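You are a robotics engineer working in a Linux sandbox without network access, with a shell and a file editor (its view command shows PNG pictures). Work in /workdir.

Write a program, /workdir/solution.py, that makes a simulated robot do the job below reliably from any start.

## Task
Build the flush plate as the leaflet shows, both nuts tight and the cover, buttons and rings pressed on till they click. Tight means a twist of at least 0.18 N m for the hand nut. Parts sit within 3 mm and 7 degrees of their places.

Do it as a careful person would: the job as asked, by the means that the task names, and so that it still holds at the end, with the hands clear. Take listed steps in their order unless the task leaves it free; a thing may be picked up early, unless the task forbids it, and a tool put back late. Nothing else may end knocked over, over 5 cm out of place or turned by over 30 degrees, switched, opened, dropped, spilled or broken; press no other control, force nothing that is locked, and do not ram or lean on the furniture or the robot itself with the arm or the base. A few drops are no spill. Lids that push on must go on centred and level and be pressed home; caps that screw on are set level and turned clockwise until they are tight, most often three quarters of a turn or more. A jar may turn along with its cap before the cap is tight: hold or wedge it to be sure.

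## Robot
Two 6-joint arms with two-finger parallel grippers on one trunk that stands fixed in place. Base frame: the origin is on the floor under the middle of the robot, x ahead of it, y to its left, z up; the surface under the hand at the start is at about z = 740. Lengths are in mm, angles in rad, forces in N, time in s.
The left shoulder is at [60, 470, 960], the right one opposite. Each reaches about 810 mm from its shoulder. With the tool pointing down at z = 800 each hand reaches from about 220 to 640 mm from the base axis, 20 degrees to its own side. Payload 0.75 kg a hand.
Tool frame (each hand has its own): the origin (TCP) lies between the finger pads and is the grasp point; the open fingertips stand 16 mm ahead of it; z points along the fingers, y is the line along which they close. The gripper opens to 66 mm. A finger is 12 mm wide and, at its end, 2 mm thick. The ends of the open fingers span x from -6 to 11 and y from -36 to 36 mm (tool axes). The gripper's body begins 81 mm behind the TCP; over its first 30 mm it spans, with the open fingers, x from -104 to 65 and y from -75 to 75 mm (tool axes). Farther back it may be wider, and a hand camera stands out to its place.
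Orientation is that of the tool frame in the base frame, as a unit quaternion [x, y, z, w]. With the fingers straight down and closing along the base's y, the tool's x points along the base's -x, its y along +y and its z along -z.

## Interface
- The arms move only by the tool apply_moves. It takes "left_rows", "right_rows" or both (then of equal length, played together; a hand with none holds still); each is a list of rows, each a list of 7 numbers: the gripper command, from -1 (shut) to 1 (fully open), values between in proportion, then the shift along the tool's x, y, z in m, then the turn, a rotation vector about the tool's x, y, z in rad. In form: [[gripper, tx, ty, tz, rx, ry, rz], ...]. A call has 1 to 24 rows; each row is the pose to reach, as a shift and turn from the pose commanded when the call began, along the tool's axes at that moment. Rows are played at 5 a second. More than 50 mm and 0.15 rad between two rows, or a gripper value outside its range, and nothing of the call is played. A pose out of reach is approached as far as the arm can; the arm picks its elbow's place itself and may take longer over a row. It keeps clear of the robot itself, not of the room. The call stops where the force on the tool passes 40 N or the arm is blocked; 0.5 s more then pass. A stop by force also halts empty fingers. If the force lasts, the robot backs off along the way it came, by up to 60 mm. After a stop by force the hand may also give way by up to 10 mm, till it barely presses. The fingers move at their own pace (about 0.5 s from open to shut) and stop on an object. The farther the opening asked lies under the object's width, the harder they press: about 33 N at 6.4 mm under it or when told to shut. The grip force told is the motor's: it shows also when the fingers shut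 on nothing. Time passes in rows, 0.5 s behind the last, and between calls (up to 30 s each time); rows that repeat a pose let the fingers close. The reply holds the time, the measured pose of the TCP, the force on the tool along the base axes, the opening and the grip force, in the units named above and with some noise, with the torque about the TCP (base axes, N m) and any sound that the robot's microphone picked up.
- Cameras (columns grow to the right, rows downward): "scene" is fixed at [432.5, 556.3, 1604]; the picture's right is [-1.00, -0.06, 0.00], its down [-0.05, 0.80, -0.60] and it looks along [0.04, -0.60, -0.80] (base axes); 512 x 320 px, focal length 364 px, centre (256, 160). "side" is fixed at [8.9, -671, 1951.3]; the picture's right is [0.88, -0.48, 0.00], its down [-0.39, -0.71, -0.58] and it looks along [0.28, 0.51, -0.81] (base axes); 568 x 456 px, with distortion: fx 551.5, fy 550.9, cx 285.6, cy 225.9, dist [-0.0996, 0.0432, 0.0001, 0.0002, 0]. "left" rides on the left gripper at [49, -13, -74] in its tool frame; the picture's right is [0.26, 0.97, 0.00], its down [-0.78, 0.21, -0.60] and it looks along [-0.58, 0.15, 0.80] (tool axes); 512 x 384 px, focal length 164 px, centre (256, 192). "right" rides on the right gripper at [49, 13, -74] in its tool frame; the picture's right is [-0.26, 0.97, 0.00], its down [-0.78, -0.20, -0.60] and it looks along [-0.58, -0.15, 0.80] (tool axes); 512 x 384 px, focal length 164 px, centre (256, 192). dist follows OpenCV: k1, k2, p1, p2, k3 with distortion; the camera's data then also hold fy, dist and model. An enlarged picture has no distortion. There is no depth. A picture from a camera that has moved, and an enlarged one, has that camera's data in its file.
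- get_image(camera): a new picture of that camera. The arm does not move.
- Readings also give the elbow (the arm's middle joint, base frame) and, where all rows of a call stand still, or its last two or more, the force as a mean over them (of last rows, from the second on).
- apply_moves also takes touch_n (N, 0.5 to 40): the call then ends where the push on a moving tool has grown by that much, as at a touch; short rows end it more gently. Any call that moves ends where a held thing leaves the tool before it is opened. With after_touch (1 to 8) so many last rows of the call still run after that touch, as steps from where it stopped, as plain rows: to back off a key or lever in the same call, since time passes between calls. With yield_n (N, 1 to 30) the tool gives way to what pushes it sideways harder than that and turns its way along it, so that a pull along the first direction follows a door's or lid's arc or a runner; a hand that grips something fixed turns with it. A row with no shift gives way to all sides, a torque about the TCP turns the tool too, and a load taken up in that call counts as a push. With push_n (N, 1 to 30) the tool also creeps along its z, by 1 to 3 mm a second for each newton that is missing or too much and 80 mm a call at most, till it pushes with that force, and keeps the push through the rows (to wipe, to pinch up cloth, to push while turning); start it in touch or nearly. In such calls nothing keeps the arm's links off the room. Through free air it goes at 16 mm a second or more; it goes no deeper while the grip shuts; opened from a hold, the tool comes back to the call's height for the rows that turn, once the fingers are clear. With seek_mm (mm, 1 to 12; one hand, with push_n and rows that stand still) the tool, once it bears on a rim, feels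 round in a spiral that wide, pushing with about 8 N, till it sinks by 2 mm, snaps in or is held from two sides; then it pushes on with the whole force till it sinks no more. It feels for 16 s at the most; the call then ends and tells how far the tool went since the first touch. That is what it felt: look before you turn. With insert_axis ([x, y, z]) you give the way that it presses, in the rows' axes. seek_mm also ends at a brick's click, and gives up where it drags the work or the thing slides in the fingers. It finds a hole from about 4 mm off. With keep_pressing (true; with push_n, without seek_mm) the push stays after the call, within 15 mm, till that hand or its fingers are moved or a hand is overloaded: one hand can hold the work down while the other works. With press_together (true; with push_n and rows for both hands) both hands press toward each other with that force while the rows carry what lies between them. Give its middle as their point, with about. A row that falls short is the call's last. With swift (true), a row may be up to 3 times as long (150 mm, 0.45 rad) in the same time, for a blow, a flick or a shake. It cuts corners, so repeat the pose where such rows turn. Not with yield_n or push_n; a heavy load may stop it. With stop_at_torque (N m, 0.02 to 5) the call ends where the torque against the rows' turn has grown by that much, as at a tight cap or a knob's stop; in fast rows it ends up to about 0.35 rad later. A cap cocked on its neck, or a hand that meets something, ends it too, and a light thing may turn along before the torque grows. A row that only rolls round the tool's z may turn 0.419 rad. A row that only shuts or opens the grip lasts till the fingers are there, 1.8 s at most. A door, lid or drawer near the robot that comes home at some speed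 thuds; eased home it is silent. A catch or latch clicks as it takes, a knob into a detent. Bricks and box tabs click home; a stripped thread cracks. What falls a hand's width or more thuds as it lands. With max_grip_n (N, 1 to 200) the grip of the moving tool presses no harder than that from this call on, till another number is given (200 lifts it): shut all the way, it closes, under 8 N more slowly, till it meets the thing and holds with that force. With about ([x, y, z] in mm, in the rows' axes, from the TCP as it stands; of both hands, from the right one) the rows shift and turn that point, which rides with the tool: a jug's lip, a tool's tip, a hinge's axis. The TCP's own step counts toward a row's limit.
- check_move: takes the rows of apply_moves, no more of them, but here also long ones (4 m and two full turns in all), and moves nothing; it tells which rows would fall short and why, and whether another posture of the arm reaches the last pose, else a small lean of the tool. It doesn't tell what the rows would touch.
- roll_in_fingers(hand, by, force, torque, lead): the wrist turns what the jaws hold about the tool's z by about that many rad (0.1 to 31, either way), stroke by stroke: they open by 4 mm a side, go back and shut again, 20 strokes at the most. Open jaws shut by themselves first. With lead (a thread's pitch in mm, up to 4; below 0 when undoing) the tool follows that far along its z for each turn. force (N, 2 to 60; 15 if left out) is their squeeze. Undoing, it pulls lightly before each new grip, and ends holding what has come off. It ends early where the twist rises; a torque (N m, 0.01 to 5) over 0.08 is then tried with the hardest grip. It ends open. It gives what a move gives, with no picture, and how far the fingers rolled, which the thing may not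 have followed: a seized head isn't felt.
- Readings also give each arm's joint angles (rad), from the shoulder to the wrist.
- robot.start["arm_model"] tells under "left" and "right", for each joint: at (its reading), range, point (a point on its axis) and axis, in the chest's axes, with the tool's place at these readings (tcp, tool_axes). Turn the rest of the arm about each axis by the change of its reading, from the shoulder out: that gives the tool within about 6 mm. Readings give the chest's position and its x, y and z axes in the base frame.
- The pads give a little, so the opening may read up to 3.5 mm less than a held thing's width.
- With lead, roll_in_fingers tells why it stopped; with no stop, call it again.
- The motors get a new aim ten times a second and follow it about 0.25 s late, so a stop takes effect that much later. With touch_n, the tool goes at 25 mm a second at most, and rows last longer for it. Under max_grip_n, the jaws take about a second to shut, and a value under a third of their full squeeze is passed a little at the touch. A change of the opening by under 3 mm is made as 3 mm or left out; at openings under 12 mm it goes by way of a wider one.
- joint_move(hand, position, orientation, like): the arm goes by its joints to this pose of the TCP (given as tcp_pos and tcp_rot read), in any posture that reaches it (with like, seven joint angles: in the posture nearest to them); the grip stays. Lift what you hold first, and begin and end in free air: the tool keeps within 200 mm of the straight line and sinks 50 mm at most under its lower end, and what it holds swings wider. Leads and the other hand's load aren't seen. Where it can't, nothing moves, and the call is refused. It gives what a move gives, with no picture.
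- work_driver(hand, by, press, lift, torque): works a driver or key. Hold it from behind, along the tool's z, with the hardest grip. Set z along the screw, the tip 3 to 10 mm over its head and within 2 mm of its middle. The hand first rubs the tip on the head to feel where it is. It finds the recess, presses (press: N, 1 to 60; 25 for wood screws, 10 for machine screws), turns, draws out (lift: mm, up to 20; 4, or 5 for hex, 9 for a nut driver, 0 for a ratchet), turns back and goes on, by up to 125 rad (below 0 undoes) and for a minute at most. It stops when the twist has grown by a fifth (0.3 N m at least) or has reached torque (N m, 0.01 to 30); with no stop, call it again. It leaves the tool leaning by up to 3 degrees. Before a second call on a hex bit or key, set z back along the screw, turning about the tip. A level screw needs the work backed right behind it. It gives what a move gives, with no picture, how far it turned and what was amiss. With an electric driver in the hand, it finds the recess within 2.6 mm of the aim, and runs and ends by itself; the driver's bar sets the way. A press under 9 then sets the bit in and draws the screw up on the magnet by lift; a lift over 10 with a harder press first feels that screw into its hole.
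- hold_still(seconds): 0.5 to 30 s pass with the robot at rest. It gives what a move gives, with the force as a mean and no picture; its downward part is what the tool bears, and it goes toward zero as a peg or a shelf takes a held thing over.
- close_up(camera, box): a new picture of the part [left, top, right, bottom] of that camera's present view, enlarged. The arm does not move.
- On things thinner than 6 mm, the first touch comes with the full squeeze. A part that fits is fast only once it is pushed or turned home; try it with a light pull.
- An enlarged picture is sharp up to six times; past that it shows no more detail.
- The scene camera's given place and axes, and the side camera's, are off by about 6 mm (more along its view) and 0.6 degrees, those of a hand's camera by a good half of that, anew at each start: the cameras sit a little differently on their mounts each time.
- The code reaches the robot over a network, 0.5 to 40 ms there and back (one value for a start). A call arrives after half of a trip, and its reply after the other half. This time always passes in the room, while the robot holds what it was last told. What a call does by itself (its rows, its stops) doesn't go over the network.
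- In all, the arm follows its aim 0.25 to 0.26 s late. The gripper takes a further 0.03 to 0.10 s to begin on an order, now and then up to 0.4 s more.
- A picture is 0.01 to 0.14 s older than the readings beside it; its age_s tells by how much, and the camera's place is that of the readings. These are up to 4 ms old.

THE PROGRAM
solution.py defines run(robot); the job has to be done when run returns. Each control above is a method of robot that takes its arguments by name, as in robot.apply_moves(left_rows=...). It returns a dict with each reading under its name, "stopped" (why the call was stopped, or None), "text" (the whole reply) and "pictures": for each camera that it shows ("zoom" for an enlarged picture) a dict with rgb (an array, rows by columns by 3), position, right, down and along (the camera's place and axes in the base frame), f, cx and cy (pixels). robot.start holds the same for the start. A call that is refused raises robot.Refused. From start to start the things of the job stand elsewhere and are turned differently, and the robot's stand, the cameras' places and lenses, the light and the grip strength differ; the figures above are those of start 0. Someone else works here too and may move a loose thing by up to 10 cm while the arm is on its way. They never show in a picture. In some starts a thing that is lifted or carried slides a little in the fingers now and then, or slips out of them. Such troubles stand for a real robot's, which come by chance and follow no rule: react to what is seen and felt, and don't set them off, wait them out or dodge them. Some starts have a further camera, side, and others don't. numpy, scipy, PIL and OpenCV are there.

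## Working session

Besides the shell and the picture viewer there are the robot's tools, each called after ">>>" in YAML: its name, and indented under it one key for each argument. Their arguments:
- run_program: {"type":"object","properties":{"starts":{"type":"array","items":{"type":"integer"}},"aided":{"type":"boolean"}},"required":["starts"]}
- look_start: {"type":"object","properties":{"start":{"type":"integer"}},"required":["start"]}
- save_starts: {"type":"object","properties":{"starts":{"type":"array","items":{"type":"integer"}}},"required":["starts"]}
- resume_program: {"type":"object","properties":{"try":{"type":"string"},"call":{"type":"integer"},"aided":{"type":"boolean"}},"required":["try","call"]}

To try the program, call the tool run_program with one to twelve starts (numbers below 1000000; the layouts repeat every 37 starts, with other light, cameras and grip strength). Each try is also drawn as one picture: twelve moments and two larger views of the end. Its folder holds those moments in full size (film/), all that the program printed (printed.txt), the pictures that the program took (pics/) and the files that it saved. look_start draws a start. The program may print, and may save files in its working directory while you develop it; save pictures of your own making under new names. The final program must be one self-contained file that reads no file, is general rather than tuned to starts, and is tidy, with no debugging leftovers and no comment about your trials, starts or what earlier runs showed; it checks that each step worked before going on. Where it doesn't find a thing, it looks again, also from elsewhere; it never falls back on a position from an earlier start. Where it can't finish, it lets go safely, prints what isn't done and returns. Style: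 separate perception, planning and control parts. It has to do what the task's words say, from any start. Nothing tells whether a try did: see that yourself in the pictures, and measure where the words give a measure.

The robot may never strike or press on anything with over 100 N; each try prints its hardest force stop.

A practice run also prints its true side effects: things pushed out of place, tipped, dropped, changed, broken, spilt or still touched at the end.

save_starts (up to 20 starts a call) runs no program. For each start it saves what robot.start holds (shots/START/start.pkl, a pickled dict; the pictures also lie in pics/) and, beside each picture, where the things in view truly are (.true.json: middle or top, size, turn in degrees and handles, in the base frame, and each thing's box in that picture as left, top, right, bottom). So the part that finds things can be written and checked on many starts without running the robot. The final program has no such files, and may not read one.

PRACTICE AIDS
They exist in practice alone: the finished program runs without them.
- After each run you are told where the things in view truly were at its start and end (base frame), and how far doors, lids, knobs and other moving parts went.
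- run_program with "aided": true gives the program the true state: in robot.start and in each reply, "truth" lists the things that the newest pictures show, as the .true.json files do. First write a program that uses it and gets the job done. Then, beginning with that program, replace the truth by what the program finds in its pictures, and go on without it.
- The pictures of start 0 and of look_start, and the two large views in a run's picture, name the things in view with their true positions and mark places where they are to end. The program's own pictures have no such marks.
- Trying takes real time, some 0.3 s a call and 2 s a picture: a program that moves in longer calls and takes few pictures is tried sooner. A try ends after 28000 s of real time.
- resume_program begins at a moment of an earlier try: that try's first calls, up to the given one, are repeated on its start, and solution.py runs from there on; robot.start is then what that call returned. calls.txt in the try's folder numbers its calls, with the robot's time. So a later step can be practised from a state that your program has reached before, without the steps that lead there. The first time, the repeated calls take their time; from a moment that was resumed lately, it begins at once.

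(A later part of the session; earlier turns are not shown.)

```bash
cd /workdir
python3 - <<'EOF'
import pickle, json, numpy as np
for s in range(24):
    d=pickle.load(open(f'shots/{s}/start.pkl','rb')); T={}
    for c in d['pictures']:
        for o in json.load(open(f'shots/{s}/pics/000_{c}.true.json'))['things']: T[(o['name'],tuple(o['centre']))]=o
    k=[o for o in T.values() if o['name']=='cross brace'][0]; b=np.array(k['centre'][:2])-[135,240]
    cv=[o for o in T.values() if o['name']=='cover plate'][0]
    ab={'red push rod':'red','blue push rod':'blu','return spring':'sp','hand nut':'nut','large flush button':'B','small flush button':'b','large trim ring':'R','small trim ring':'r'}
    print(s,b.astype(int),'side' in d['pictures'],k['yaw'],cv['yaw'],(np.array(cv['centre'][:2])-b).astype(int),' '.join('%s(%d,%d%s)'%(ab[o['name']],*(np.array(o['centre'][:2])-b),(' z%d t%d'%(o['foot_top_z'][0],o['tilt']) if o['tilt'] or o['foot_top_z'][0]!=749 else '')) for kk,o in sorted(T.items()) if o['name'] in ab))
EOF
```

```text
0 [472 -35] True -90.0 -90.0 [  24 -234] blu(-159,76) nut(-137,137) nut(-12,262) B(-125,-74) R(45,165) red(-140,317) sp(-75,294) sp(36,242) b(-143,-239) r(-109,-153)
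1 [472  65] True -90.0 -90.0 [  24 -234] blu(-144,1) nut(-151,162) nut(-150,248) B(-144,-98) R(-24,266) red(-75,282) sp(-156,67) sp(-70,139) b(-98,49) r(-128,-239)
2 [422  65] True -90.0 -90.0 [  24 -234] blu(-132,107) nut(-108,-7) nut(43,271) B(-131,-121) R(45,165) red(-20,198) sp(-152,164) sp(29,221) b(-100,-223) r(-141,-320)
3 [422 -85] True -90.0 -90.0 [  24 -234] blu(14,284) nut(-133,227) nut(-126,57) B(-100,-150) R(9,151) red(-107,-89) sp(-132,319) sp(-126,131) b(-83,-210) r(-123,-314)
4 [522  65] True -90.0 -90.0 [  24 -234] blu(-152,66) nut(-154,239) nut(-112,90) B(-114,-5) R(28,193) red(-149,-83) sp(-157,190) sp(-34,186) b(-101,-82) r(-139,-296)
5 [472  65] True -90.0 -90.0 [  24 -234] blu(-153,159) nut(-115,40) nut(11,230) B(-141,-90) R(-129,307) red(-85,201) sp(-102,87) sp(7,284) b(-145,-383 z740 t0) r(-146,-282)
6 [472  15] True -90.0 -90.0 [  24 -234] blu(-120,20) nut(4,241) nut(45,255) B(-128,-102) R(-140,128) red(-159,34) sp(-106,267) sp(-87,63) b(-152,-208) r(-146,-321)
7 [572 -35] True -90.0 -90.0 [  24 -234] blu(-109,313) nut(-142,168) nut(52,292) B(-118,-103) R(45,165) red(-141,48) sp(-150,230) sp(-91,217) b(-100,-223) r(-100,-296)
8 [422 115] True -90.0 -90.0 [  24 -234] blu(60,277) nut(-147,328 z732 t57) nut(-105,19) B(-114,-113) R(30,209) red(69,115) sp(-135,134) sp(-92,197) b(-131,-235) r(-120,-321)
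9 [472 -35] True -90.0 -90.0 [  24 -234] blu(2,216) nut(-124,-59) nut(42,238) B(-128,-150) R(-135,39) red(-91,188) sp(-148,179) sp(73,131) b(-100,-223) r(-138,-296)
10 [472  15] True -90.0 -90.0 [  24 -234] blu(-116,196) nut(-150,76) nut(-135,151) B(-128,-128) R(45,165) red(-88,115) sp(-28,127) sp(49,300) b(-135,-202) r(-124,-26)
11 [422  65] True -90.0 -90.0 [  24 -234] blu(-15,251) nut(-79,293) nut(18,294) B(-107,-72) R(45,165) red(43,214) sp(-92,25) sp(58,312) b(-133,-155) r(-131,-291)
12 [522 115] True -90.0 -90.0 [  24 -234] blu(-101,30) nut(-3,300) nut(41,238) B(-141,-257) R(-78,184) red(-147,259) sp(-148,23) sp(-94,114) b(-154,105) r(-112,-327)
13 [522  65] True -90.0 -90.0 [  24 -234] blu(-145,159) nut(-102,87) nut(12,312) B(-131,-101) R(45,165) red(-85,162) sp(-101,227) sp(-98,309) b(-121,15) r(-120,-281)
14 [572  15] True -90.0 -90.0 [  24 -234] blu(-2,317) nut(-102,2) nut(-89,202) B(-117,-86) R(26,233) red(7,138) sp(-154,221) sp(-61,309) b(-114,-196) r(-129,-317)
15 [472  15] True -90.0 -90.0 [  24 -234] blu(18,308) nut(-109,186) nut(-108,269 z748 t3) B(-114,39) R(45,165) red(-158,-116) sp(-10,185) sp(42,274) b(-149,-214) r(-98,-138)
16 [522 -85] True -90.0 -90.0 [  24 -234] blu(45,228) nut(-116,-11) nut(-21,310) B(-135,-102) R(-21,218) red(30,262) sp(-146,301) sp(-121,201) b(-150,-232) r(-95,-320)
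17 [472 -35] True -90.0 -90.0 [  24 -234] blu(-62,314) nut(-140,281) nut(12,250) B(-140,-110) R(-128,45) red(63,112) sp(-144,-57) sp(-6,310) b(-100,-223) r(-140,-292)
18 [472  15] True -90.0 -90.0 [  24 -234] blu(-118,78) nut(-107,-103) nut(-56,204) B(-104,10) R(45,165) red(-150,-22) sp(-137,137) sp(-16,125) b(-126,-189) r(-115,-306)
19 [422  65] True -90.0 88.0 [   5 -239] blu(-57,315) nut(-153,185) nut(-134,59) B(-137,-148) R(23,198) red(-153,139) sp(-142,291) sp(-107,139) b(-100,-223) r(-135,-298)
20 [522 -85] True -90.0 -90.0 [  24 -234] blu(-133,81) nut(-147,-20) nut(-36,251) B(-149,-111) R(45,165) red(-145,119) sp(-10,199) sp(11,244) b(-151,-398 z740 t0) r(-139,-283)
21 [422  15] True -90.0 -90.0 [  24 -234] blu(-97,174) nut(-129,-38) nut(-120,122) B(-140,-152) R(10,172) red(-158,5) sp(-107,50) sp(-94,306) b(-134,-218) r(-100,-296)
22 [522  15] True -90.0 -90.0 [  24 -234] blu(-105,-28) nut(-156,93) nut(-136,-66) B(-116,-155) R(-82,183) red(-81,16) sp(-136,263) sp(48,260) b(-134,-220) r(-100,-296)
23 [422  15] True -90.0 -90.0 [  24 -234] blu(-142,-39) nut(-138,329 z732 t63) nut(-122,221) B(-86,-181) R(27,179) red(-124,80) sp(-159,65) sp(-89,177) b(-106,-87) r(-91,-288)
```

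```bash
cd /workdir; ls -la . dev runs shots | head -100
```

```text
.:
total 32
drwxr-xr-x  7 agent agent 4096 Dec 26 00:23 .
drwxr-xr-x 22 root  root  4096 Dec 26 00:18 ..
drwxr-xr-x  3 agent agent 4096 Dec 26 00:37 dev
drwxr-xr-x  2 agent agent 4096 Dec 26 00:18 pics
drwxr-xr-x 11 agent agent 4096 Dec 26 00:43 runs
drwxr-xr-x 26 agent agent 4096 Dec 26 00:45 shots
-rw-r--r--  1 agent agent 1098 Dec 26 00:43 solution.py
drwxr-xr-x  3 agent agent 4096 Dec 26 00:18 start0

dev:
total 52
drwxr-xr-x 3 agent agent  4096 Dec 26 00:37 .
drwxr-xr-x 7 agent agent  4096 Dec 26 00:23 ..
drwxr-xr-x 2 agent agent  4096 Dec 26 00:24 __pycache__
-rw-r--r-- 1 agent agent  2201 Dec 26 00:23 devlib.py
-rw-r--r-- 1 agent agent  1080 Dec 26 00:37 fing.py
-rw-r--r-- 1 agent agent  4557 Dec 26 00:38 geo.py
-rw-r--r-- 1 agent agent   724 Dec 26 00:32 sheet.py
-rw-r--r-- 1 agent agent 14369 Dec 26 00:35 vis.py

runs:
total 44
drwxr-xr-x 11 agent agent 4096 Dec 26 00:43 .
drwxr-xr-x  7 agent agent 4096 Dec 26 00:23 ..
drwxr-xr-x  4 agent agent 4096 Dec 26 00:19 002_start0
drwxr-xr-x  4 agent agent 4096 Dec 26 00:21 003_start10
drwxr-xr-x  4 agent agent 4096 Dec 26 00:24 004_start2
drwxr-xr-x  4 agent agent 4096 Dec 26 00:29 005_start0
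drwxr-xr-x  4 agent agent 4096 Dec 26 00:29 005_start6
drwxr-xr-x  4 agent agent 4096 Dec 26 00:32 006_start2
drwxr-xr-x  4 agent agent 4096 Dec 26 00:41 007_start0
drwxr-xr-x  4 agent agent 4096 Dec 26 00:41 007_start5
drwxr-xr-x  4 agent agent 4096 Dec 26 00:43 008_start5

shots:
total 104
drwxr-xr-x 26 agent agent 4096 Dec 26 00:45 .
drwxr-xr-x  7 agent agent 4096 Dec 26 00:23 ..
drwxr-xr-x  3 agent agent 4096 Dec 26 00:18 0
drwxr-xr-x  3 agent agent 4096 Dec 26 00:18 1
drwxr-xr-x  3 agent agent 4096 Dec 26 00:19 10
drwxr-xr-x  3 agent agent 4096 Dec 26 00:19 11
drwxr-xr-x  3 agent agent 4096 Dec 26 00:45 12
drwxr-xr-x  3 agent agent 4096 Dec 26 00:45 13
drwxr-xr-x  3 agent agent 4096 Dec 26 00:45 14
drwxr-xr-x  3 agent agent 4096 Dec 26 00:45 15
drwxr-xr-x  3 agent agent 4096 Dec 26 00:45 16
drwxr-xr-x  3 agent agent 4096 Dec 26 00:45 17
drwxr-xr-x  3 agent agent 4096 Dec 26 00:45 18
drwxr-xr-x  3 agent agent 4096 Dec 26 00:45 19
drwxr-xr-x  3 agent agent 4096 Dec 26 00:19 2
drwxr-xr-x  3 agent agent 4096 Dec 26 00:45 20
drwxr-xr-x  3 agent agent 4096 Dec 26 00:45 21
drwxr-xr-x  3 agent agent 4096 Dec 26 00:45 22
drwxr-xr-x  3 agent agent 4096 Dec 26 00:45 23
drwxr-xr-x  3 agent agent 4096 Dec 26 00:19 3
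drwxr-xr-x  3 agent agent 4096 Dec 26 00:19 4
drwxr-xr-x  3 agent agent 4096 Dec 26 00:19 5
drwxr-xr-x  3 agent agent 4096 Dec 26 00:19 6
drwxr-xr-x  3 agent agent 4096 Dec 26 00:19 7
drwxr-xr-x  3 agent agent 4096 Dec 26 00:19 8
drwxr-xr-x  3 agent agent 4096 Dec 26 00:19 9
```

```bash
cd /workdir; cat dev/devlib.py dev/vis.py
```

```text
import numpy as np, pickle, time
from scipy.spatial.transform import Rotation as Rot
class Log:
    """wraps the robot, keeps every call"""
    def __init__(s, robot, name='log.pkl'):
        s._r=robot; s.start=robot.start; s.Refused=robot.Refused; s.calls=[('start',{},robot.start,None)]; s._n=name; s.tag=None
    def __getattr__(s, k):
        f=getattr(s._r,k)
        def g(**kw):
            r=f(**kw); s.calls.append((k,kw,r,s.tag)); return r
        return g
    def save(s):
        pickle.dump(s.calls,open(s._n,'wb'))
def rv(v): return Rot.from_rotvec(v).as_matrix()
def lg(R): return Rot.from_matrix(R).as_rotvec()
def T(R,p):
    M=np.eye(4); M[:3,:3]=R; M[:3,3]=p; return M
def pose(r,h): return T(Rot.from_quat(r[h+'_tcp_rot']).as_matrix(), r[h+'_tcp_pos'])
def tool_R(azim, tilt, roll=0):
    R0=np.diag([-1.,1,-1])
    return rv([0,0,azim])@rv([0,-tilt,0])@R0@rv([0,0,roll])
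def rows_to(A,B,grip,step=35,ang=0.12,hold=0):
    D=np.linalg.inv(A)@B; w=lg(D[:3,:3]); t=D[:3,3]
    n=int(max(1,np.ceil(np.linalg.norm(t)/step),np.ceil(np.linalg.norm(w)/ang)))
    rows=[[grip,*(t*k/n/1000),*(w*k/n)] for k in range(1,n+1)]
    return [[float(x) for x in r] for r in rows+[rows[-1]]*hold]
class Kin:
    def __init__(s,start,h):
        m=start['arm_model'][h]; k=[0,1,3,4,5,6]
        s.q0=np.array(m['at'])[k]; s.P=np.array(m['point'])[k]+[0,0,960]; s.A=np.array(m['axis'])[k]; s.A/=np.linalg.norm(s.A,axis=1)[:,None]
        s.T0=T(Rot.from_matrix(np.array(m['tool_axes']).T).as_matrix(),np.array(m['tcp'])+[0,0,960]); s.k=k
    def fk(s,q,jac=False):
        M=np.eye(4); ax=[];pt=[]
        for i in range(6):
            ax.append(M[:3,:3]@s.A[i]); pt.append(M[:3,:3]@s.P[i]+M[:3,3])
            R=rv(s.A[i]*(q[i]-s.q0[i])); M=M@T(R,s.P[i]-R@s.P[i])
        M=M@s.T0
        if not jac: return M
        ax=np.array(ax);pt=np.array(pt)
        return M,np.vstack([np.cross(ax,M[:3,3]-pt).T,ax.T])
    def ik(s,M,q):
        q=np.array(q,float)
        for _ in range(50):
            F,J=s.fk(q,True); e=np.r_[M[:3,3]-F[:3,3],lg(M[:3,:3]@F[:3,:3].T)]
            d=np.linalg.solve(J,e); q+=d*min(1,0.3/max(abs(d).max(),1e-9))
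            if abs(d).max()<1e-7: break
        return q
import numpy as np, cv2
from scipy.spatial.transform import Rotation
from scipy.ndimage import gaussian_filter1d

X, Y, Z = np.eye(3)

def turn(v):
    return cv2.Rodrigues(np.asarray(v, float))[0]
def turn_of(R):
    return Rotation.from_matrix(R).as_rotvec()
def frame(p=(0, 0, 0), R=np.eye(3)):
    M = np.eye(4); M[:3, :3] = R; M[:3, 3] = p
    return M
def inv(M):
    return frame(-M[:3, :3].T @ M[:3, 3], M[:3, :3].T)
def put(M, p):
    return np.asarray(p, float) @ M[:3, :3].T + M[:3, 3]
def unit(v):
    v = np.asarray(v, float)
    return v / np.maximum(np.linalg.norm(v, axis=-1, keepdims=True), 1e-12)
def nudge(M, d, c):
    """M shifted by d[:3] and turned by d[3:] about the point c."""
    R = turn(d[3:])
    return frame(R @ (M[:3, 3] - c) + c + d[:3], R @ M[:3, :3])

class Shape:
    def __init__(s):
        s.rows = []; s.walls = []; s.solids = []; s.names = []
    def _add(s, P, T, A, B, step, crease, name):
        n = len(P); o = np.ones((n, 1))
        s.names.append(name)
        s.rows.append(np.hstack([P, T * o, A * o, B * o, step * o, crease * o, np.arange(n)[:, None], (len(s.names) - 1) * o]))
    def line(s, p, q, a, b, crease=1.0, name='', n=None):
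        p, q = np.array(p, float), np.array(q, float); L = np.linalg.norm(q - p)
        n = n or max(3, int(round(L / 4)) * 4)
        s._add(p + (q - p) * ((np.arange(n) + .5) / n)[:, None], (q - p) / L, unit(a), unit(b), L / n, crease, name)
    def box(s, lo, hi, edges='tsb', crease=1.0, holes=(), name='', n=None):
        (x0, y0, z0), (x1, y1, z1) = lo, hi
        c = [(x0, y0), (x1, y0), (x1, y1), (x0, y1)]; out = [-Y, X, Y, -X]
        for i in range(4):
            p, q = c[i], c[(i + 1) % 4]
            if 't' in edges: s.line((*p, z1), (*q, z1), out[i], Z, crease, name + '.t', n)
            if 'b' in edges: s.line((*p, z0), (*q, z0), out[i], -Z, crease, name + '.b', n)
            if 's' in edges: s.line((*q, z0), (*q, z1), out[i], out[(i + 1) % 4], crease, name + '.s', n)
        N = np.vstack([np.eye(3), -np.eye(3)])
        s.solids.append(('hull', (N, np.r_[hi, -np.array(lo)]), holes))
    def lathe(s, at, profile, crease=0.5, name='', n=None):
        """profile: (r, z) points, with the material to the left on the way."""
        p = np.array(profile, float); d = unit(np.diff(p, axis=0)); nr = np.c_[d[:, 1], -d[:, 0]]
        for i in range(1, len(p) - 1):
            m = n or int(max(32, 2 ** np.ceil(np.log2(8 * p[i, 0]))))
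            a = np.arange(m) * 2 * np.pi / m; e = np.c_[np.cos(a), np.sin(a), 0 * a]
            s._add(e * p[i, 0] + [*at, p[i, 1]], np.cross(Z, e), e * nr[i - 1, 0] + Z * nr[i - 1, 1], e * nr[i, 0] + Z * nr[i, 1], 2 * np.pi * p[i, 0] / m, crease, name + str(i))
        for i in range(len(d)):
            if nr[i, 0] > .98 and p[i + 1, 1] - p[i, 1] > 2:
                s.names.append(name + 'w%d' % i)
                s.walls.append((*at, p[i, 0], p[i, 1], p[i + 1, 1], len(s.names) - 1))
    def tube(s, at, r_in, r_out, z0, z1):
        s.solids.append(('drum', (*at, r_out, z0, z1), [(*at, r_in)] if r_in else []))
    def samples(s, eye):
        rows = list(s.rows)
        for x, y, r, z0, z1, k in s.walls:
            d = eye[:2] - (x, y); L = np.linalg.norm(d)
            if L < 1.2 * r: continue
            for sg in (-1, 1):
                a = np.arctan2(d[1], d[0]) + sg * np.arccos(r / L); e = np.array([np.cos(a), np.sin(a), 0])
                n = 16; z = z0 + (z1 - z0) * (np.arange(n) + .5) / n; o = np.ones((n, 1)); v = unit([*d, 0])
                rows.append(np.hstack([(e * r + [x, y, 0]) + z[:, None] * Z, Z * o, (e + .2 * v) * o, (e - .2 * v) * o, (z1 - z0) / n * o, o, np.arange(n)[:, None], k * o]))
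        return np.vstack(rows) if rows else np.zeros((0, 16))
    def first_hit(s, o, D, depth=0.0):
        """distance along the unit rays D from o to the first solid that they go through for more than depth"""
        best = np.full(len(D), np.inf)
        def drum(x, y, r):
            ox, oy = o[0] - x, o[1] - y
            a = D[:, 0] ** 2 + D[:, 1] ** 2 + 1e-12; b = ox * D[:, 0] + oy * D[:, 1]
            w = b * b - a * (ox * ox + oy * oy - r * r); h = np.sqrt(np.maximum(w, 0))
            return np.where(w > 0, (-b - h) / a, np.inf), np.where(w > 0, (-b + h) / a, -np.inf)
        for kind, g, holes in s.solids:
            if kind == 'hull':
                N, c = g; den = D @ N.T; den[np.abs(den) < 1e-9] = 1e-9; t = (c - N @ o) / den
                t0 = np.where(den < 0, t, -np.inf).max(1); t1 = np.where(den > 0, t, np.inf).min(1)
            else:
                t0, t1 = drum(*g[:3]); dz = np.where(np.abs(D[:, 2]) < 1e-9, 1e-9, D[:, 2])
                a, b = (g[3] - o[2]) / dz, (g[4] - o[2]) / dz
                t0 = np.maximum(t0, np.minimum(a, b)); t1 = np.minimum(t1, np.maximum(a, b))
            for hole in holes:
                h0, h1 = drum(*hole)
                t0 = np.where((h0 <= t0 + depth) & (h1 > t0), h1, t0)
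            best = np.where((t1 > t0 + depth) & (t0 > 0), np.minimum(best, t0), best)
        return best

class Body:
    def __init__(s, shape, pose, use=True):
        s.shape, s.pose, s.use = shape, pose, use

class Picture:
    def __init__(s, d):
        s.rgb = d['rgb']; s.f = d['f']; s.c = np.array([d['cx'], d['cy']], float) - 0.5
        u, _, vt = np.linalg.svd(np.array([d['right'], d['down'], d['along']]).T)
        s.told = frame(d['position'], u @ vt); s.pose = s.told.copy()
        s.size = np.array(s.rgb.shape[1::-1])
        s.img = np.log(s.rgb.astype(np.float32) + 24)
        s._maps = {}
    def project(s, P):
        q = put(inv(s.pose), P); z = np.maximum(q[..., 2:], 1e-3)
        return q[..., :2] / z * s.f + s.c, q[..., 2]
    def ray(s, uv):
        uv = np.asarray(uv, float)
        return unit(np.concatenate([(uv - s.c) / s.f, np.ones(uv.shape[:-1] + (1,))], -1) @ s.pose[:3, :3].T)
    def on_plane(s, uv, z):
        d = s.ray(uv); o = s.pose[:3, 3]
        return o + d * ((z - o[2]) / d[..., 2:])
    def edge_maps(s, blur):
        if blur not in s._maps:
            g = cv2.GaussianBlur(s.img, (0, 0), max(0.8, blur / 3))
            gx = cv2.Sobel(g, cv2.CV_32F, 1, 0) / 8; gy = cv2.Sobel(g, cv2.CV_32F, 0, 1) / 8
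            xx, yy, xy = (gx * gx).sum(2), (gy * gy).sum(2), (gx * gy).sum(2)
            t = xx + yy + (0.06 / max(0.8, blur / 3)) ** 2
            s._maps[blur] = cv2.GaussianBlur(np.dstack([(xx - yy) / t, 2 * xy / t]), (0, 0), blur * .7)
        return s._maps[blur]

def outline(pic, body, bodies, gap=5.0, creases=True, margin=3):
    """visible edge samples of a body in a picture"""
    eye = put(inv(body.pose), pic.pose[:3, 3]); S = body.shape.samples(eye)
    v = unit(eye - S[:, :3]); a, b = (v * S[:, 6:9]).sum(1), (v * S[:, 9:12]).sum(1)
    w = np.where((a > 0) & (b > 0), S[:, 13] * creases, 1.0 * ((a > 0) | (b > 0)))
    P = put(body.pose, S[:, :3]); uv, z = pic.project(P)
    t = (pic.project(P + 0.01 * S[:, 3:6] @ body.pose[:3, :3].T)[0] - uv) * 100; L = np.linalg.norm(t, axis=1) + 1e-9
    every = 2 ** np.clip(np.round(np.log2(gap / (L * S[:, 12]))), 0, 8)
    ok = (w > 0) & (z > 15) & (uv > margin).all(1) & (uv < pic.size - 1 - margin).all(1) & (S[:, 14] % every == every // 2) & (L > .25 * pic.f / np.maximum(z, 1))
    idx = np.nonzero(ok)[0]
    o = pic.pose[:3, 3]; n = np.c_[t[idx, 1], -t[idx, 0]] / L[idx, None]
    D = P[idx] - o; dist = np.linalg.norm(D, axis=1); D = D / dist[:, None]; free = np.ones(len(idx), bool)
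    for other in bodies:
        Mi = inv(other.pose); oo = put(Mi, o)
        free &= other.shape.first_hit(oo, D @ Mi[:3, :3].T, 1.2 if other is body else 0) > dist - 1.5
    idx = idx[free]
    return dict(local=S[idx, :3], P=P[idx], uv=uv[idx], n=n[free], w=w[idx], id=S[idx, 15].astype(int), idx=idx)

def motion(pic, P, c):
    """image motion (N,2,6) of points P per shift and turn about c"""
    R = pic.pose[:3, :3]; q = (P - pic.pose[:3, 3]) @ R
    G = pic.f / q[:, 2, None, None] * (R.T[None, :2] - (q[:, :2] / q[:, 2:])[:, :, None] * R.T[None, 2:])
    return np.concatenate([G, np.cross((P - c)[:, None], G)], 2)

def find_edges(pic, uv, n, reach):
    """offset along n of the best edge near each sample, and its strength"""
    k = int(np.ceil(2 * (reach + 3))); off = np.arange(-k, k + 1) * 0.5
    t = np.c_[-n[:, 1], n[:, 0]]; prof = 0
    for a in (-2, -1, 0, 1, 2):
        p = (uv + a * t)[:, None] + off[None, :, None] * n[:, None]
        prof = prof + cv2.remap(pic.val, p[..., 0].astype('f4'), p[..., 1].astype('f4'), cv2.INTER_LINEAR, borderMode=cv2.BORDER_REPLICATE) / 5
    g = np.linalg.norm(gaussian_filter1d(prof, 1.4, axis=1, order=1), axis=2) * 2
    g = g / (gaussian_filter1d(prof.mean(2), 3, axis=1) * 0 + prof.mean((1, 2))[:, None] + 30)
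    peak = np.zeros_like(g, bool); peak[:, 1:-1] = (g[:, 1:-1] >= g[:, :-2]) & (g[:, 1:-1] > g[:, 2:])
    sc = np.where(peak & (np.abs(off) <= reach), np.sqrt(g) * np.exp(-(off / reach) ** 2 * .7), 0)
    i = np.clip(sc.argmax(1), 1, len(off) - 2); r = np.arange(len(uv))
    a, b, c = g[r, i - 1], g[r, i], g[r, i + 1]
    return off[i] + 0.25 * (a - c) / np.minimum(a - 2 * b + c, -1e-9) * (sc[r, i] > 0), b * (sc[r, i] > 0)
Picture.val = property(lambda s: s.__dict__.setdefault('_val', s.rgb.astype(np.float32)) if '_val' not in s.__dict__ else s._val)

def sweep(pic, E, J, L, blurs=(6, 4, 3, 2, 1.5), count=1200, seed=0):
    """coarse search of the step d = L @ u that lays the samples on edges"""
    rng = np.random.default_rng(seed); A = (J @ L).astype('f4'); k = L.shape[1]
    n = E['n']; wn = (np.c_[n[:, 0] ** 2 - n[:, 1] ** 2, 2 * n[:, 0] * n[:, 1]] * E['w'][:, None] / E['w'].sum()).astype('f4')
    mean, spread = np.zeros(k), np.eye(k); keep = np.zeros((1, k))
    for blur in blurs:
        u = np.vstack([keep, mean + rng.standard_normal((count, k)) @ spread.T]).astype('f4')
        x = E['uv'][:, 0].astype('f4') + u @ A[:, 0].T; y = E['uv'][:, 1].astype('f4') + u @ A[:, 1].T
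        m = cv2.remap(pic.edge_maps(blur), x, y, cv2.INTER_LINEAR)
        sc = m.reshape(len(u), -1) @ wn.ravel()
        sc = sc - 0.004 * sc.max() * (u ** 2).sum(1)
        keep = u[np.argsort(-sc)[:30]]
        mean = keep[:10].mean(0); spread = np.linalg.cholesky(np.cov(keep.T) * 1.2 + 1e-4 * np.eye(k))
    return L @ keep[0], float(sc.max())

def draw(pic, bodies, scale=2, gap=4):
    im = cv2.resize(pic.rgb, None, fx=scale, fy=scale, interpolation=cv2.INTER_CUBIC)
    for b in bodies:
        if not b.use: continue
        E = outline(pic, b, bodies, gap)
        for p, w in zip(E['uv'], E['w']):
            cv2.circle(im, tuple(int(round(x * 16)) for x in ((p + .5) * scale - .5)), 14, (0, 255, 0) if w > .9 else (255, 0, 255), -1, cv2.LINE_AA, 4)
    return im

def locate(pic, bodies, sig_p, sig_r, reaches=(5, 3, 2, 1.5, 1.5), coarse=True):
    """fit the camera's pose (dev version)"""
    c = pic.pose[:3, 3].copy(); L = np.diag([sig_p] * 3 + [sig_r] * 3); tot = np.zeros(6)
    def allE(**kw):
        Es = [outline(pic, b, bodies, **kw) for b in bodies if b.use]
        return {k: np.concatenate([e[k] for e in Es]) for k in Es[0]}
    if coarse:
        for f in (1, .4):
            E = allE(gap=7)
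            d, sc = sweep(pic, E, -motion(pic, E['P'], c), L * f, blurs=(6, 4, 3, 2, 1.5) if f == 1 else (3, 2, 1.5)); pic.pose = nudge(pic.pose, d, c); tot += d
    for reach in reaches:
        E = allE(gap=4); off, g = find_edges(pic, E['uv'], E['n'], reach)
        J = -np.einsum('ni,nij->nj', E['n'], motion(pic, E['P'], c)); w0 = E['w'] * g ** 2 / (g ** 2 + .04 ** 2); d = np.zeros(6)
        Pi = np.linalg.inv(L @ L.T)
        for _ in range(6):
            r = off - J @ d; w = w0 / (1 + (r / (reach / 4)) ** 2) ** 2
            H = J.T @ (J * w[:, None]) + Pi; d = np.linalg.solve(H, J.T @ (w * off) - Pi @ tot)
        pic.pose = nudge(pic.pose, d, c); tot += d
    return dict(n=len(r), inl=float(((np.abs(r) < .6) * w0).sum() / E['w'].sum()), H=H, rms=np.sqrt((w * r * r).sum() / w.sum()))

def bundle(make, G, free, pics, groups=None, reach=2, iters=3, sig=(5,.05), verbose=True, gsig=3.0):
    """dev: fit shape parameters and camera poses. make(G,k)->bodies for picture k; pictures in one group share their correction"""
    groups = groups or list(range(len(pics))); ng = max(groups) + 1; m = len(free); G0 = dict(G)
    tot = np.zeros((ng, 6)); cs = {}
    for p, g in zip(pics, groups): cs.setdefault(g, p.pose[:3, 3].copy())
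    for it in range(iters):
        rows = []; cache = {}
        def mk(G, k, key):
            kk = (key, getattr(pics[k], 'key', 0))
            if kk not in cache: cache[kk] = make(G, k)
            return cache[kk]
        for k, p in enumerate(pics):
            B = mk(G, k, None)
            for bi, b in enumerate(B):
                if not b.use: continue
                E = outline(p, b, B, gap=4)
                if not len(E['uv']): continue
                off, g = find_edges(p, E['uv'], E['n'], reach)
                J = np.zeros((len(off), m + 6 * ng))
                Jm = np.einsum('ni,nij->nj', E['n'], motion(p, E['P'], cs[groups[k]]))
                J[:, m + 6 * groups[k]:m + 6 * groups[k] + 6] = -Jm
                for j, f in enumerate(free):
                    G2 = dict(G); G2[f] += 1e-4; b2 = mk(G2, k, f)[bi]
                    S2 = b2.shape.samples(put(inv(b2.pose), p.pose[:3, 3]))
                    J[:, j] = (Jm[:, :3] * (put(b2.pose, S2[E['idx'], :3]) - E['P'])).sum(1) * 1e4
                rows.append((J, off, E['w'] * g ** 2 / (g ** 2 + .04 ** 2)))
        J, off, w0 = [np.concatenate(x) for x in zip(*rows)]; d = np.zeros(J.shape[1])
        Pi = np.r_[[1 / gsig ** 2] * m, np.tile([1 / sig[0] ** 2] * 3 + [1 / sig[1] ** 2] * 3, ng)]
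        cur = np.r_[[G[f] - G0[f] for f in free], tot.ravel()]
        for _ in range(6):
            r = off - J @ d; w = w0 / (1 + (r / (reach / 3)) ** 2) ** 2
            H = J.T @ (J * w[:, None]) + np.diag(Pi); d = np.linalg.solve(H, J.T @ (w * off) - Pi * cur)
        for j, f in enumerate(free): G[f] += d[j]
        dd = d[m:].reshape(-1, 6); tot += dd
        for p, g in zip(pics, groups): p.pose = nudge(p.pose, dd[g], cs[g])
    sd = np.sqrt(np.diag(np.linalg.inv(H)))
    if verbose: print('rms %.2f inl %.2f' % (np.sqrt((w * r * r).sum() / w.sum()), (w0 * (abs(r) < .6)).sum() / w0.sum()), ' '.join('%s=%.2f(%.2f)' % (f, G[f], s) for f, s in zip(free, sd)))
    return G
```

```bash
cd /workdir; cat dev/fing.py dev/geo.py dev/sheet.py; cat solution.py
```

```text
from vis import *
from scipy.spatial import ConvexHull
def hull(P):
    e=np.unique(np.round(ConvexHull(P).equations,6),axis=0); return ('hull',(e[:,:3],-e[:,3]),())
GF=dict(pad=-.1,x1=7.6,x0=-2.4,th=1.7,X1=15.5,X0=-16.6,TH=20,PAD=3.95,z=16)
def fingers(G,gap,occl=False):
    s=Shape(); Lz=40
    for sg in (-1,1):
        f=lambda x,y,z:np.array([x,sg*(gap/2+y),z])
        t=[f(G['x1'],G['pad'],G['z']),f(G['x1'],G['th'],G['z']),f(G['x0'],G['th'],G['z']),f(G['x0'],G['pad'],G['z'])]
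        b=[f(G['X1'],G['PAD'],G['z']-Lz),f(G['X1'],G['TH'],G['z']-Lz),f(G['X0'],G['TH'],G['z']-Lz),f(G['X0'],G['PAD'],G['z']-Lz)]
        c=np.mean(t+b,0); N=[]
        for i in range(4):
            n=unit(np.cross(t[(i+1)%4]-t[i],b[i]-t[i])); N.append(n*np.sign(n@(t[i]-c)))
        for i in range(4):
            s.line(t[i],t[(i+1)%4],N[i],Z,.5,n=16); s.line(t[i],b[i],N[i-1],N[i],.5,n=64)
        s.solids.append(hull(np.array(t+b)))
        if occl:
            s.solids.append(hull(np.array(b+[f(x,y,z) for x,z in ((27,-48),(-30,-60),(27,-85),(-30,-85)) for y in (5,36)])))
    return s
from fing import *
GP=dict(t=7,px0=51,px1=61,py0=84,py1=94,ph=41,sy=42,sr=10.,si=6.3,sz=17,sc=.7,ux=42,uz=33,ur=3,hx=61,hy=94,z0=0,
  bx0=-160,bx1=220,by0=-340,by1=320,bt=9,lx=103.3,lz=2,ly0=-280,ly1=140,ls=.26,
  cx=24,cy=-234,chx=65,chy=98,ch=37,ct=4,cR=27,cr=21,cY=42,cyy=42,
  kx=135,ky=240,kz=10,kt=10,kL=64,kW=16,kl=54,kw=13,kR=10.5,kr=3.5,kY=42,kX=42)
def plate(G):
    s=Shape()
    s.box((-G['hx'],-G['hy'],0),(G['hx'],G['hy'],G['t']),'t',name='plate',n=64)
    for a in (-1,1):
        for b in (-1,1):
            x=sorted([a*G['px0'],a*G['px1']]); y=sorted([b*G['py0'],b*G['py1']])
            s.box((x[0],y[0],G['t']),(x[1],y[1],G['ph']),'ts',name='post',n=16)
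        c=G['sc']
        s.lathe((0,a*G['sy']),[(G['sr']+5,G['t']),(G['sr'],G['t']),(G['sr'],G['sz']-c),(G['sr']-c,G['sz']),(G['si']+c,G['sz']),(G['si'],G['sz']-c),(G['si'],G['t'])],name='sock',n=64)
        s.tube((0,a*G['sy']),G['si'],G['sr'],G['t'],G['sz'])
        s.lathe((a*G['ux'],0),[(G['ur'],G['t']),(G['ur'],G['uz']),(0,G['uz'])],name='stud',n=32); s.tube((a*G['ux'],0),0,G['ur'],G['t'],G['uz'])
    return s
def board(G):
    s=Shape()
    s.box((G['bx0'],G['by0'],-G['bt']),(G['bx1'],G['by1'],G['z0']),'t',name='board',n=256)
    n=unit([-1,0,G['ls']]); f=lambda y,z:(G['lx']+G['ls']*z,y,z)
    s.line(f(G['ly0'],G['lz']),f(G['ly1'],G['lz']),n,-Z,n=256)
    s.line(f(G['ly0'],G['lz']),f(G['ly0'],290),n,-Y,n=128); s.line(f(G['ly1'],G['lz']),f(G['ly1'],290),n,Y,n=128)
    s.solids.append(hull(np.array([f(y,z) for y in (G['ly0'],G['ly1']) for z in (0,296)]+[(215,y,0) for y in (G['ly0'],G['ly1'])])))
    return s
def cover(G):
    s=Shape(); H=G['ch']
    s.box((-G['chx'],-G['chy'],0),(G['chx'],G['chy'],H),'tsb',name='cover',n=64)
    for y,r in ((G['cY'],G['cR']),(-G['cyy'],G['cr'])):
        s.lathe((0,y),[(r+5,H),(r,H),(r,H-G['ct']),(r+5,H-G['ct'])],1,name='hole',n=128)
    s.solids=[]; s.box((-G['chx'],-G['chy'],H-G['ct']),(G['chx'],G['chy'],H),'',holes=[(0,G['cY'],G['cR']),(0,-G['cyy'],G['cr'])])
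    for a in (-1,1):
        x=sorted([a*G['chx'],a*(G['chx']-3)]); s.box((x[0],-G['chy'],0),(x[1],G['chy'],H),'')
        y=sorted([a*G['chy'],a*(G['chy']-3)]); s.box((-G['chx'],y[0],0),(G['chx'],y[1],H),'')
    return s
def brace(G):
    s=Shape(); L,W,l,w,t=G['kL'],G['kW'],G['kl'],G['kw'],G['kt']
    q=[(l,-w),(l,w),(W,w),(W,L)]; q=q+[(-x,y) for x,y in q[:0:-1]]; q=q+[(-l,-w),(-W,-w),(-W,-L),(W,-L),(W,-w)]
    for i in range(12):
        a,b,c=[np.array([*q[(i+k)%12],0.]) for k in range(3)]; n=np.cross(unit(b-a),Z); m=np.cross(unit(c-b),Z)
        s.line(a+t*Z,b+t*Z,n,Z,.5,n=32); s.line(a,b,n,-Z,.5,n=32); s.line(b,b+t*Z,n,m,.5,n=8)
    H=[(0,a*G['kY'],G['kR']) for a in (-1,1)]; h=[(a*G['kX'],0,G['kr']) for a in (-1,1)]
    for x,y,r in H+h: s.lathe((x,y),[(r+2,t),(r,t),(r,0),(r+2,0)],.7,n=64)
    s.box((-W,-L,0),(W,L,t),'',holes=H); s.box((-l,-w,0),(l,w,t),'',holes=h)
    return s
def world(G,o):
    o=np.array(o,float)
    return [Body(plate(G),frame(o)),Body(board(G),frame(o)),Body(cover(G),frame(o+[G['cx'],G['cy'],0])),Body(brace(G),frame(o+[G['kx'],G['ky'],G['kz']]))]

def part(kind,G):
    s=Shape(); g=lambda k:G[kind+k]
    if kind=='rod':
        r,h,c=g('r'),g('h'),g('c'); s.lathe((0,0),[(0,0),(r-c,0),(r,c),(r,h-c),(r-c,h),(0,h)],n=64); s.tube((0,0),0,r,0,h)
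    if kind=='spring':
        r,h,i=g('r'),g('h'),g('i'); s.lathe((0,0),[(i,h/2),(i,0),(r,0),(r,h),(i,h),(i,h/2)],0,n=64); s.tube((0,0),i,r,0,h)
    if kind=='nut':
        r,h,c,a,z,i=g('r'),g('h'),g('c'),g('a'),g('z'),g('i'); s.lathe((0,0),[(0,0),(a,0),(a,z),(r-c,z),(r,z+c),(r,h-c),(r-c,h),(i+c,h),(i,h-c),(i,0)],n=128); s.tube((0,0),i,r,z,h); s.tube((0,0),i,a,0,z)
    if kind in('B','b'):
        r,h,c,a,z=g('r'),g('h'),g('c'),g('a'),g('z'); s.lathe((0,0),[(0,0),(a,0),(a,z),(r-c,z),(r,z+c),(r,h-c),(r-c,h),(0,h)],n=128); s.tube((0,0),0,r,z,h); s.tube((0,0),0,a,0,z)
    if kind in('R','r'):
        r,h,c,a,z,i=g('r'),g('h'),g('c'),g('a'),g('z'),g('i'); s.lathe((0,0),[(i,h/2),(i,c),(i+c,0),(a-c,0),(a,c),(a,z),(r-c,z),(r,z+c),(r,h-c),(r-c,h),(i+c,h),(i,h-c),(i,h/2)],n=256); s.tube((0,0),i,r,z,h); s.tube((0,0),i,a,0,z)
    return s
GS=dict(rodr=6,rodh=34,rodc=1,springr=9,springh=14,springi=7.4,nutr=13.3,nuth=17,nutc=1,nuta=8,nutz=6,nuti=3.2,Br=23,Bh=24,Bc=1,Ba=10,Bz=10,br=17,bh=24,bc=1,ba=10,bz=10,Rr=29,Rh=11,Rc=1,Ra=26.5,Rz=5,Ri=24,rr=23,rh=11,rc=1,ra=20.5,rz=5,ri=18)
KIND={'red push rod':'rod','blue push rod':'rod','return spring':'spring','hand nut':'nut','large flush button':'B','small flush button':'b','large trim ring':'R','small trim ring':'r'}
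import sys, cv2, numpy as np
def sheet(ims,fn,cols=3,w=512,h=384,labels=None):
    rows=(len(ims)+cols-1)//cols
    W=np.zeros((rows*h,cols*w,3),np.uint8)
    for i,m in enumerate(ims):
        m=np.ascontiguousarray(m); s=min(w/m.shape[1],h/m.shape[0])
        if abs(s-1)>1e-3: m=cv2.resize(m,None,fx=s,fy=s,interpolation=cv2.INTER_AREA if s<1 else cv2.INTER_CUBIC)
        m=m[:h,:w].copy()
        if labels: cv2.putText(m,str(labels[i]),(4,16),0,0.5,(255,0,255),1)
        W[(i//cols)*h:(i//cols)*h+m.shape[0],(i%cols)*w:(i%cols)*w+m.shape[1]]=m
    cv2.imwrite(fn,W[...,::-1])
if __name__=='__main__':
    f=sys.argv[2:]
    sheet([cv2.imread(n)[...,::-1] for n in f],sys.argv[1],labels=[n.split('/')[-1] for n in f])
import sys; sys.path.insert(0,'/workdir/dev')
from devlib import *
np.set_printoptions(precision=1,suppress=True,linewidth=200)
def run(robot):
    R=Log(robot); bp=(472,65); h='left'; sy=470
    K=Kin(robot.start,h); C=pose(robot.start,h)
    def go(B,tag='',grip=1,hold=0,**kw):
        nonlocal C
        R.tag=(tag,h,B.copy())
        r=R.apply_moves(**{h+'_rows':rows_to(C,B,grip,hold=hold,**kw)}); C=B
        return r
    az=np.arctan2(bp[1]-sy,bp[0]-60); A=rv([0,0,az])
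    B=T(tool_R(az,0.45),[bp[0],bp[1],880]); go(B,'mid',hold=2); p0=B[:3,3].copy()
    for name,d,n in (('lat',[0,.25,0],36),('down',[0,0,-.7],45),('rad',[.25,0,0],36),('down',[0,0,-.7],20)):
        P=[];Q=[]
        for k in range(n):
            B=C.copy(); B[:3,3]+=A@d; r=go(B,name); P.append(A.T@(np.array(r[h+'_tcp_pos'])-p0)); Q.append(r[h+'_joint angles'])
        P=np.array(P); Q=(np.array(Q)-Q[0])[:,K.k]*1000
        print(name)
        for i in range(3): print('  ','rlz'[i],' '.join('%5.1f'%x for x in P[:,i]))
        for i in range(6): print('  ',i,' '.join('%5d'%round(x) for x in Q[:,i]))
    R.save()
```

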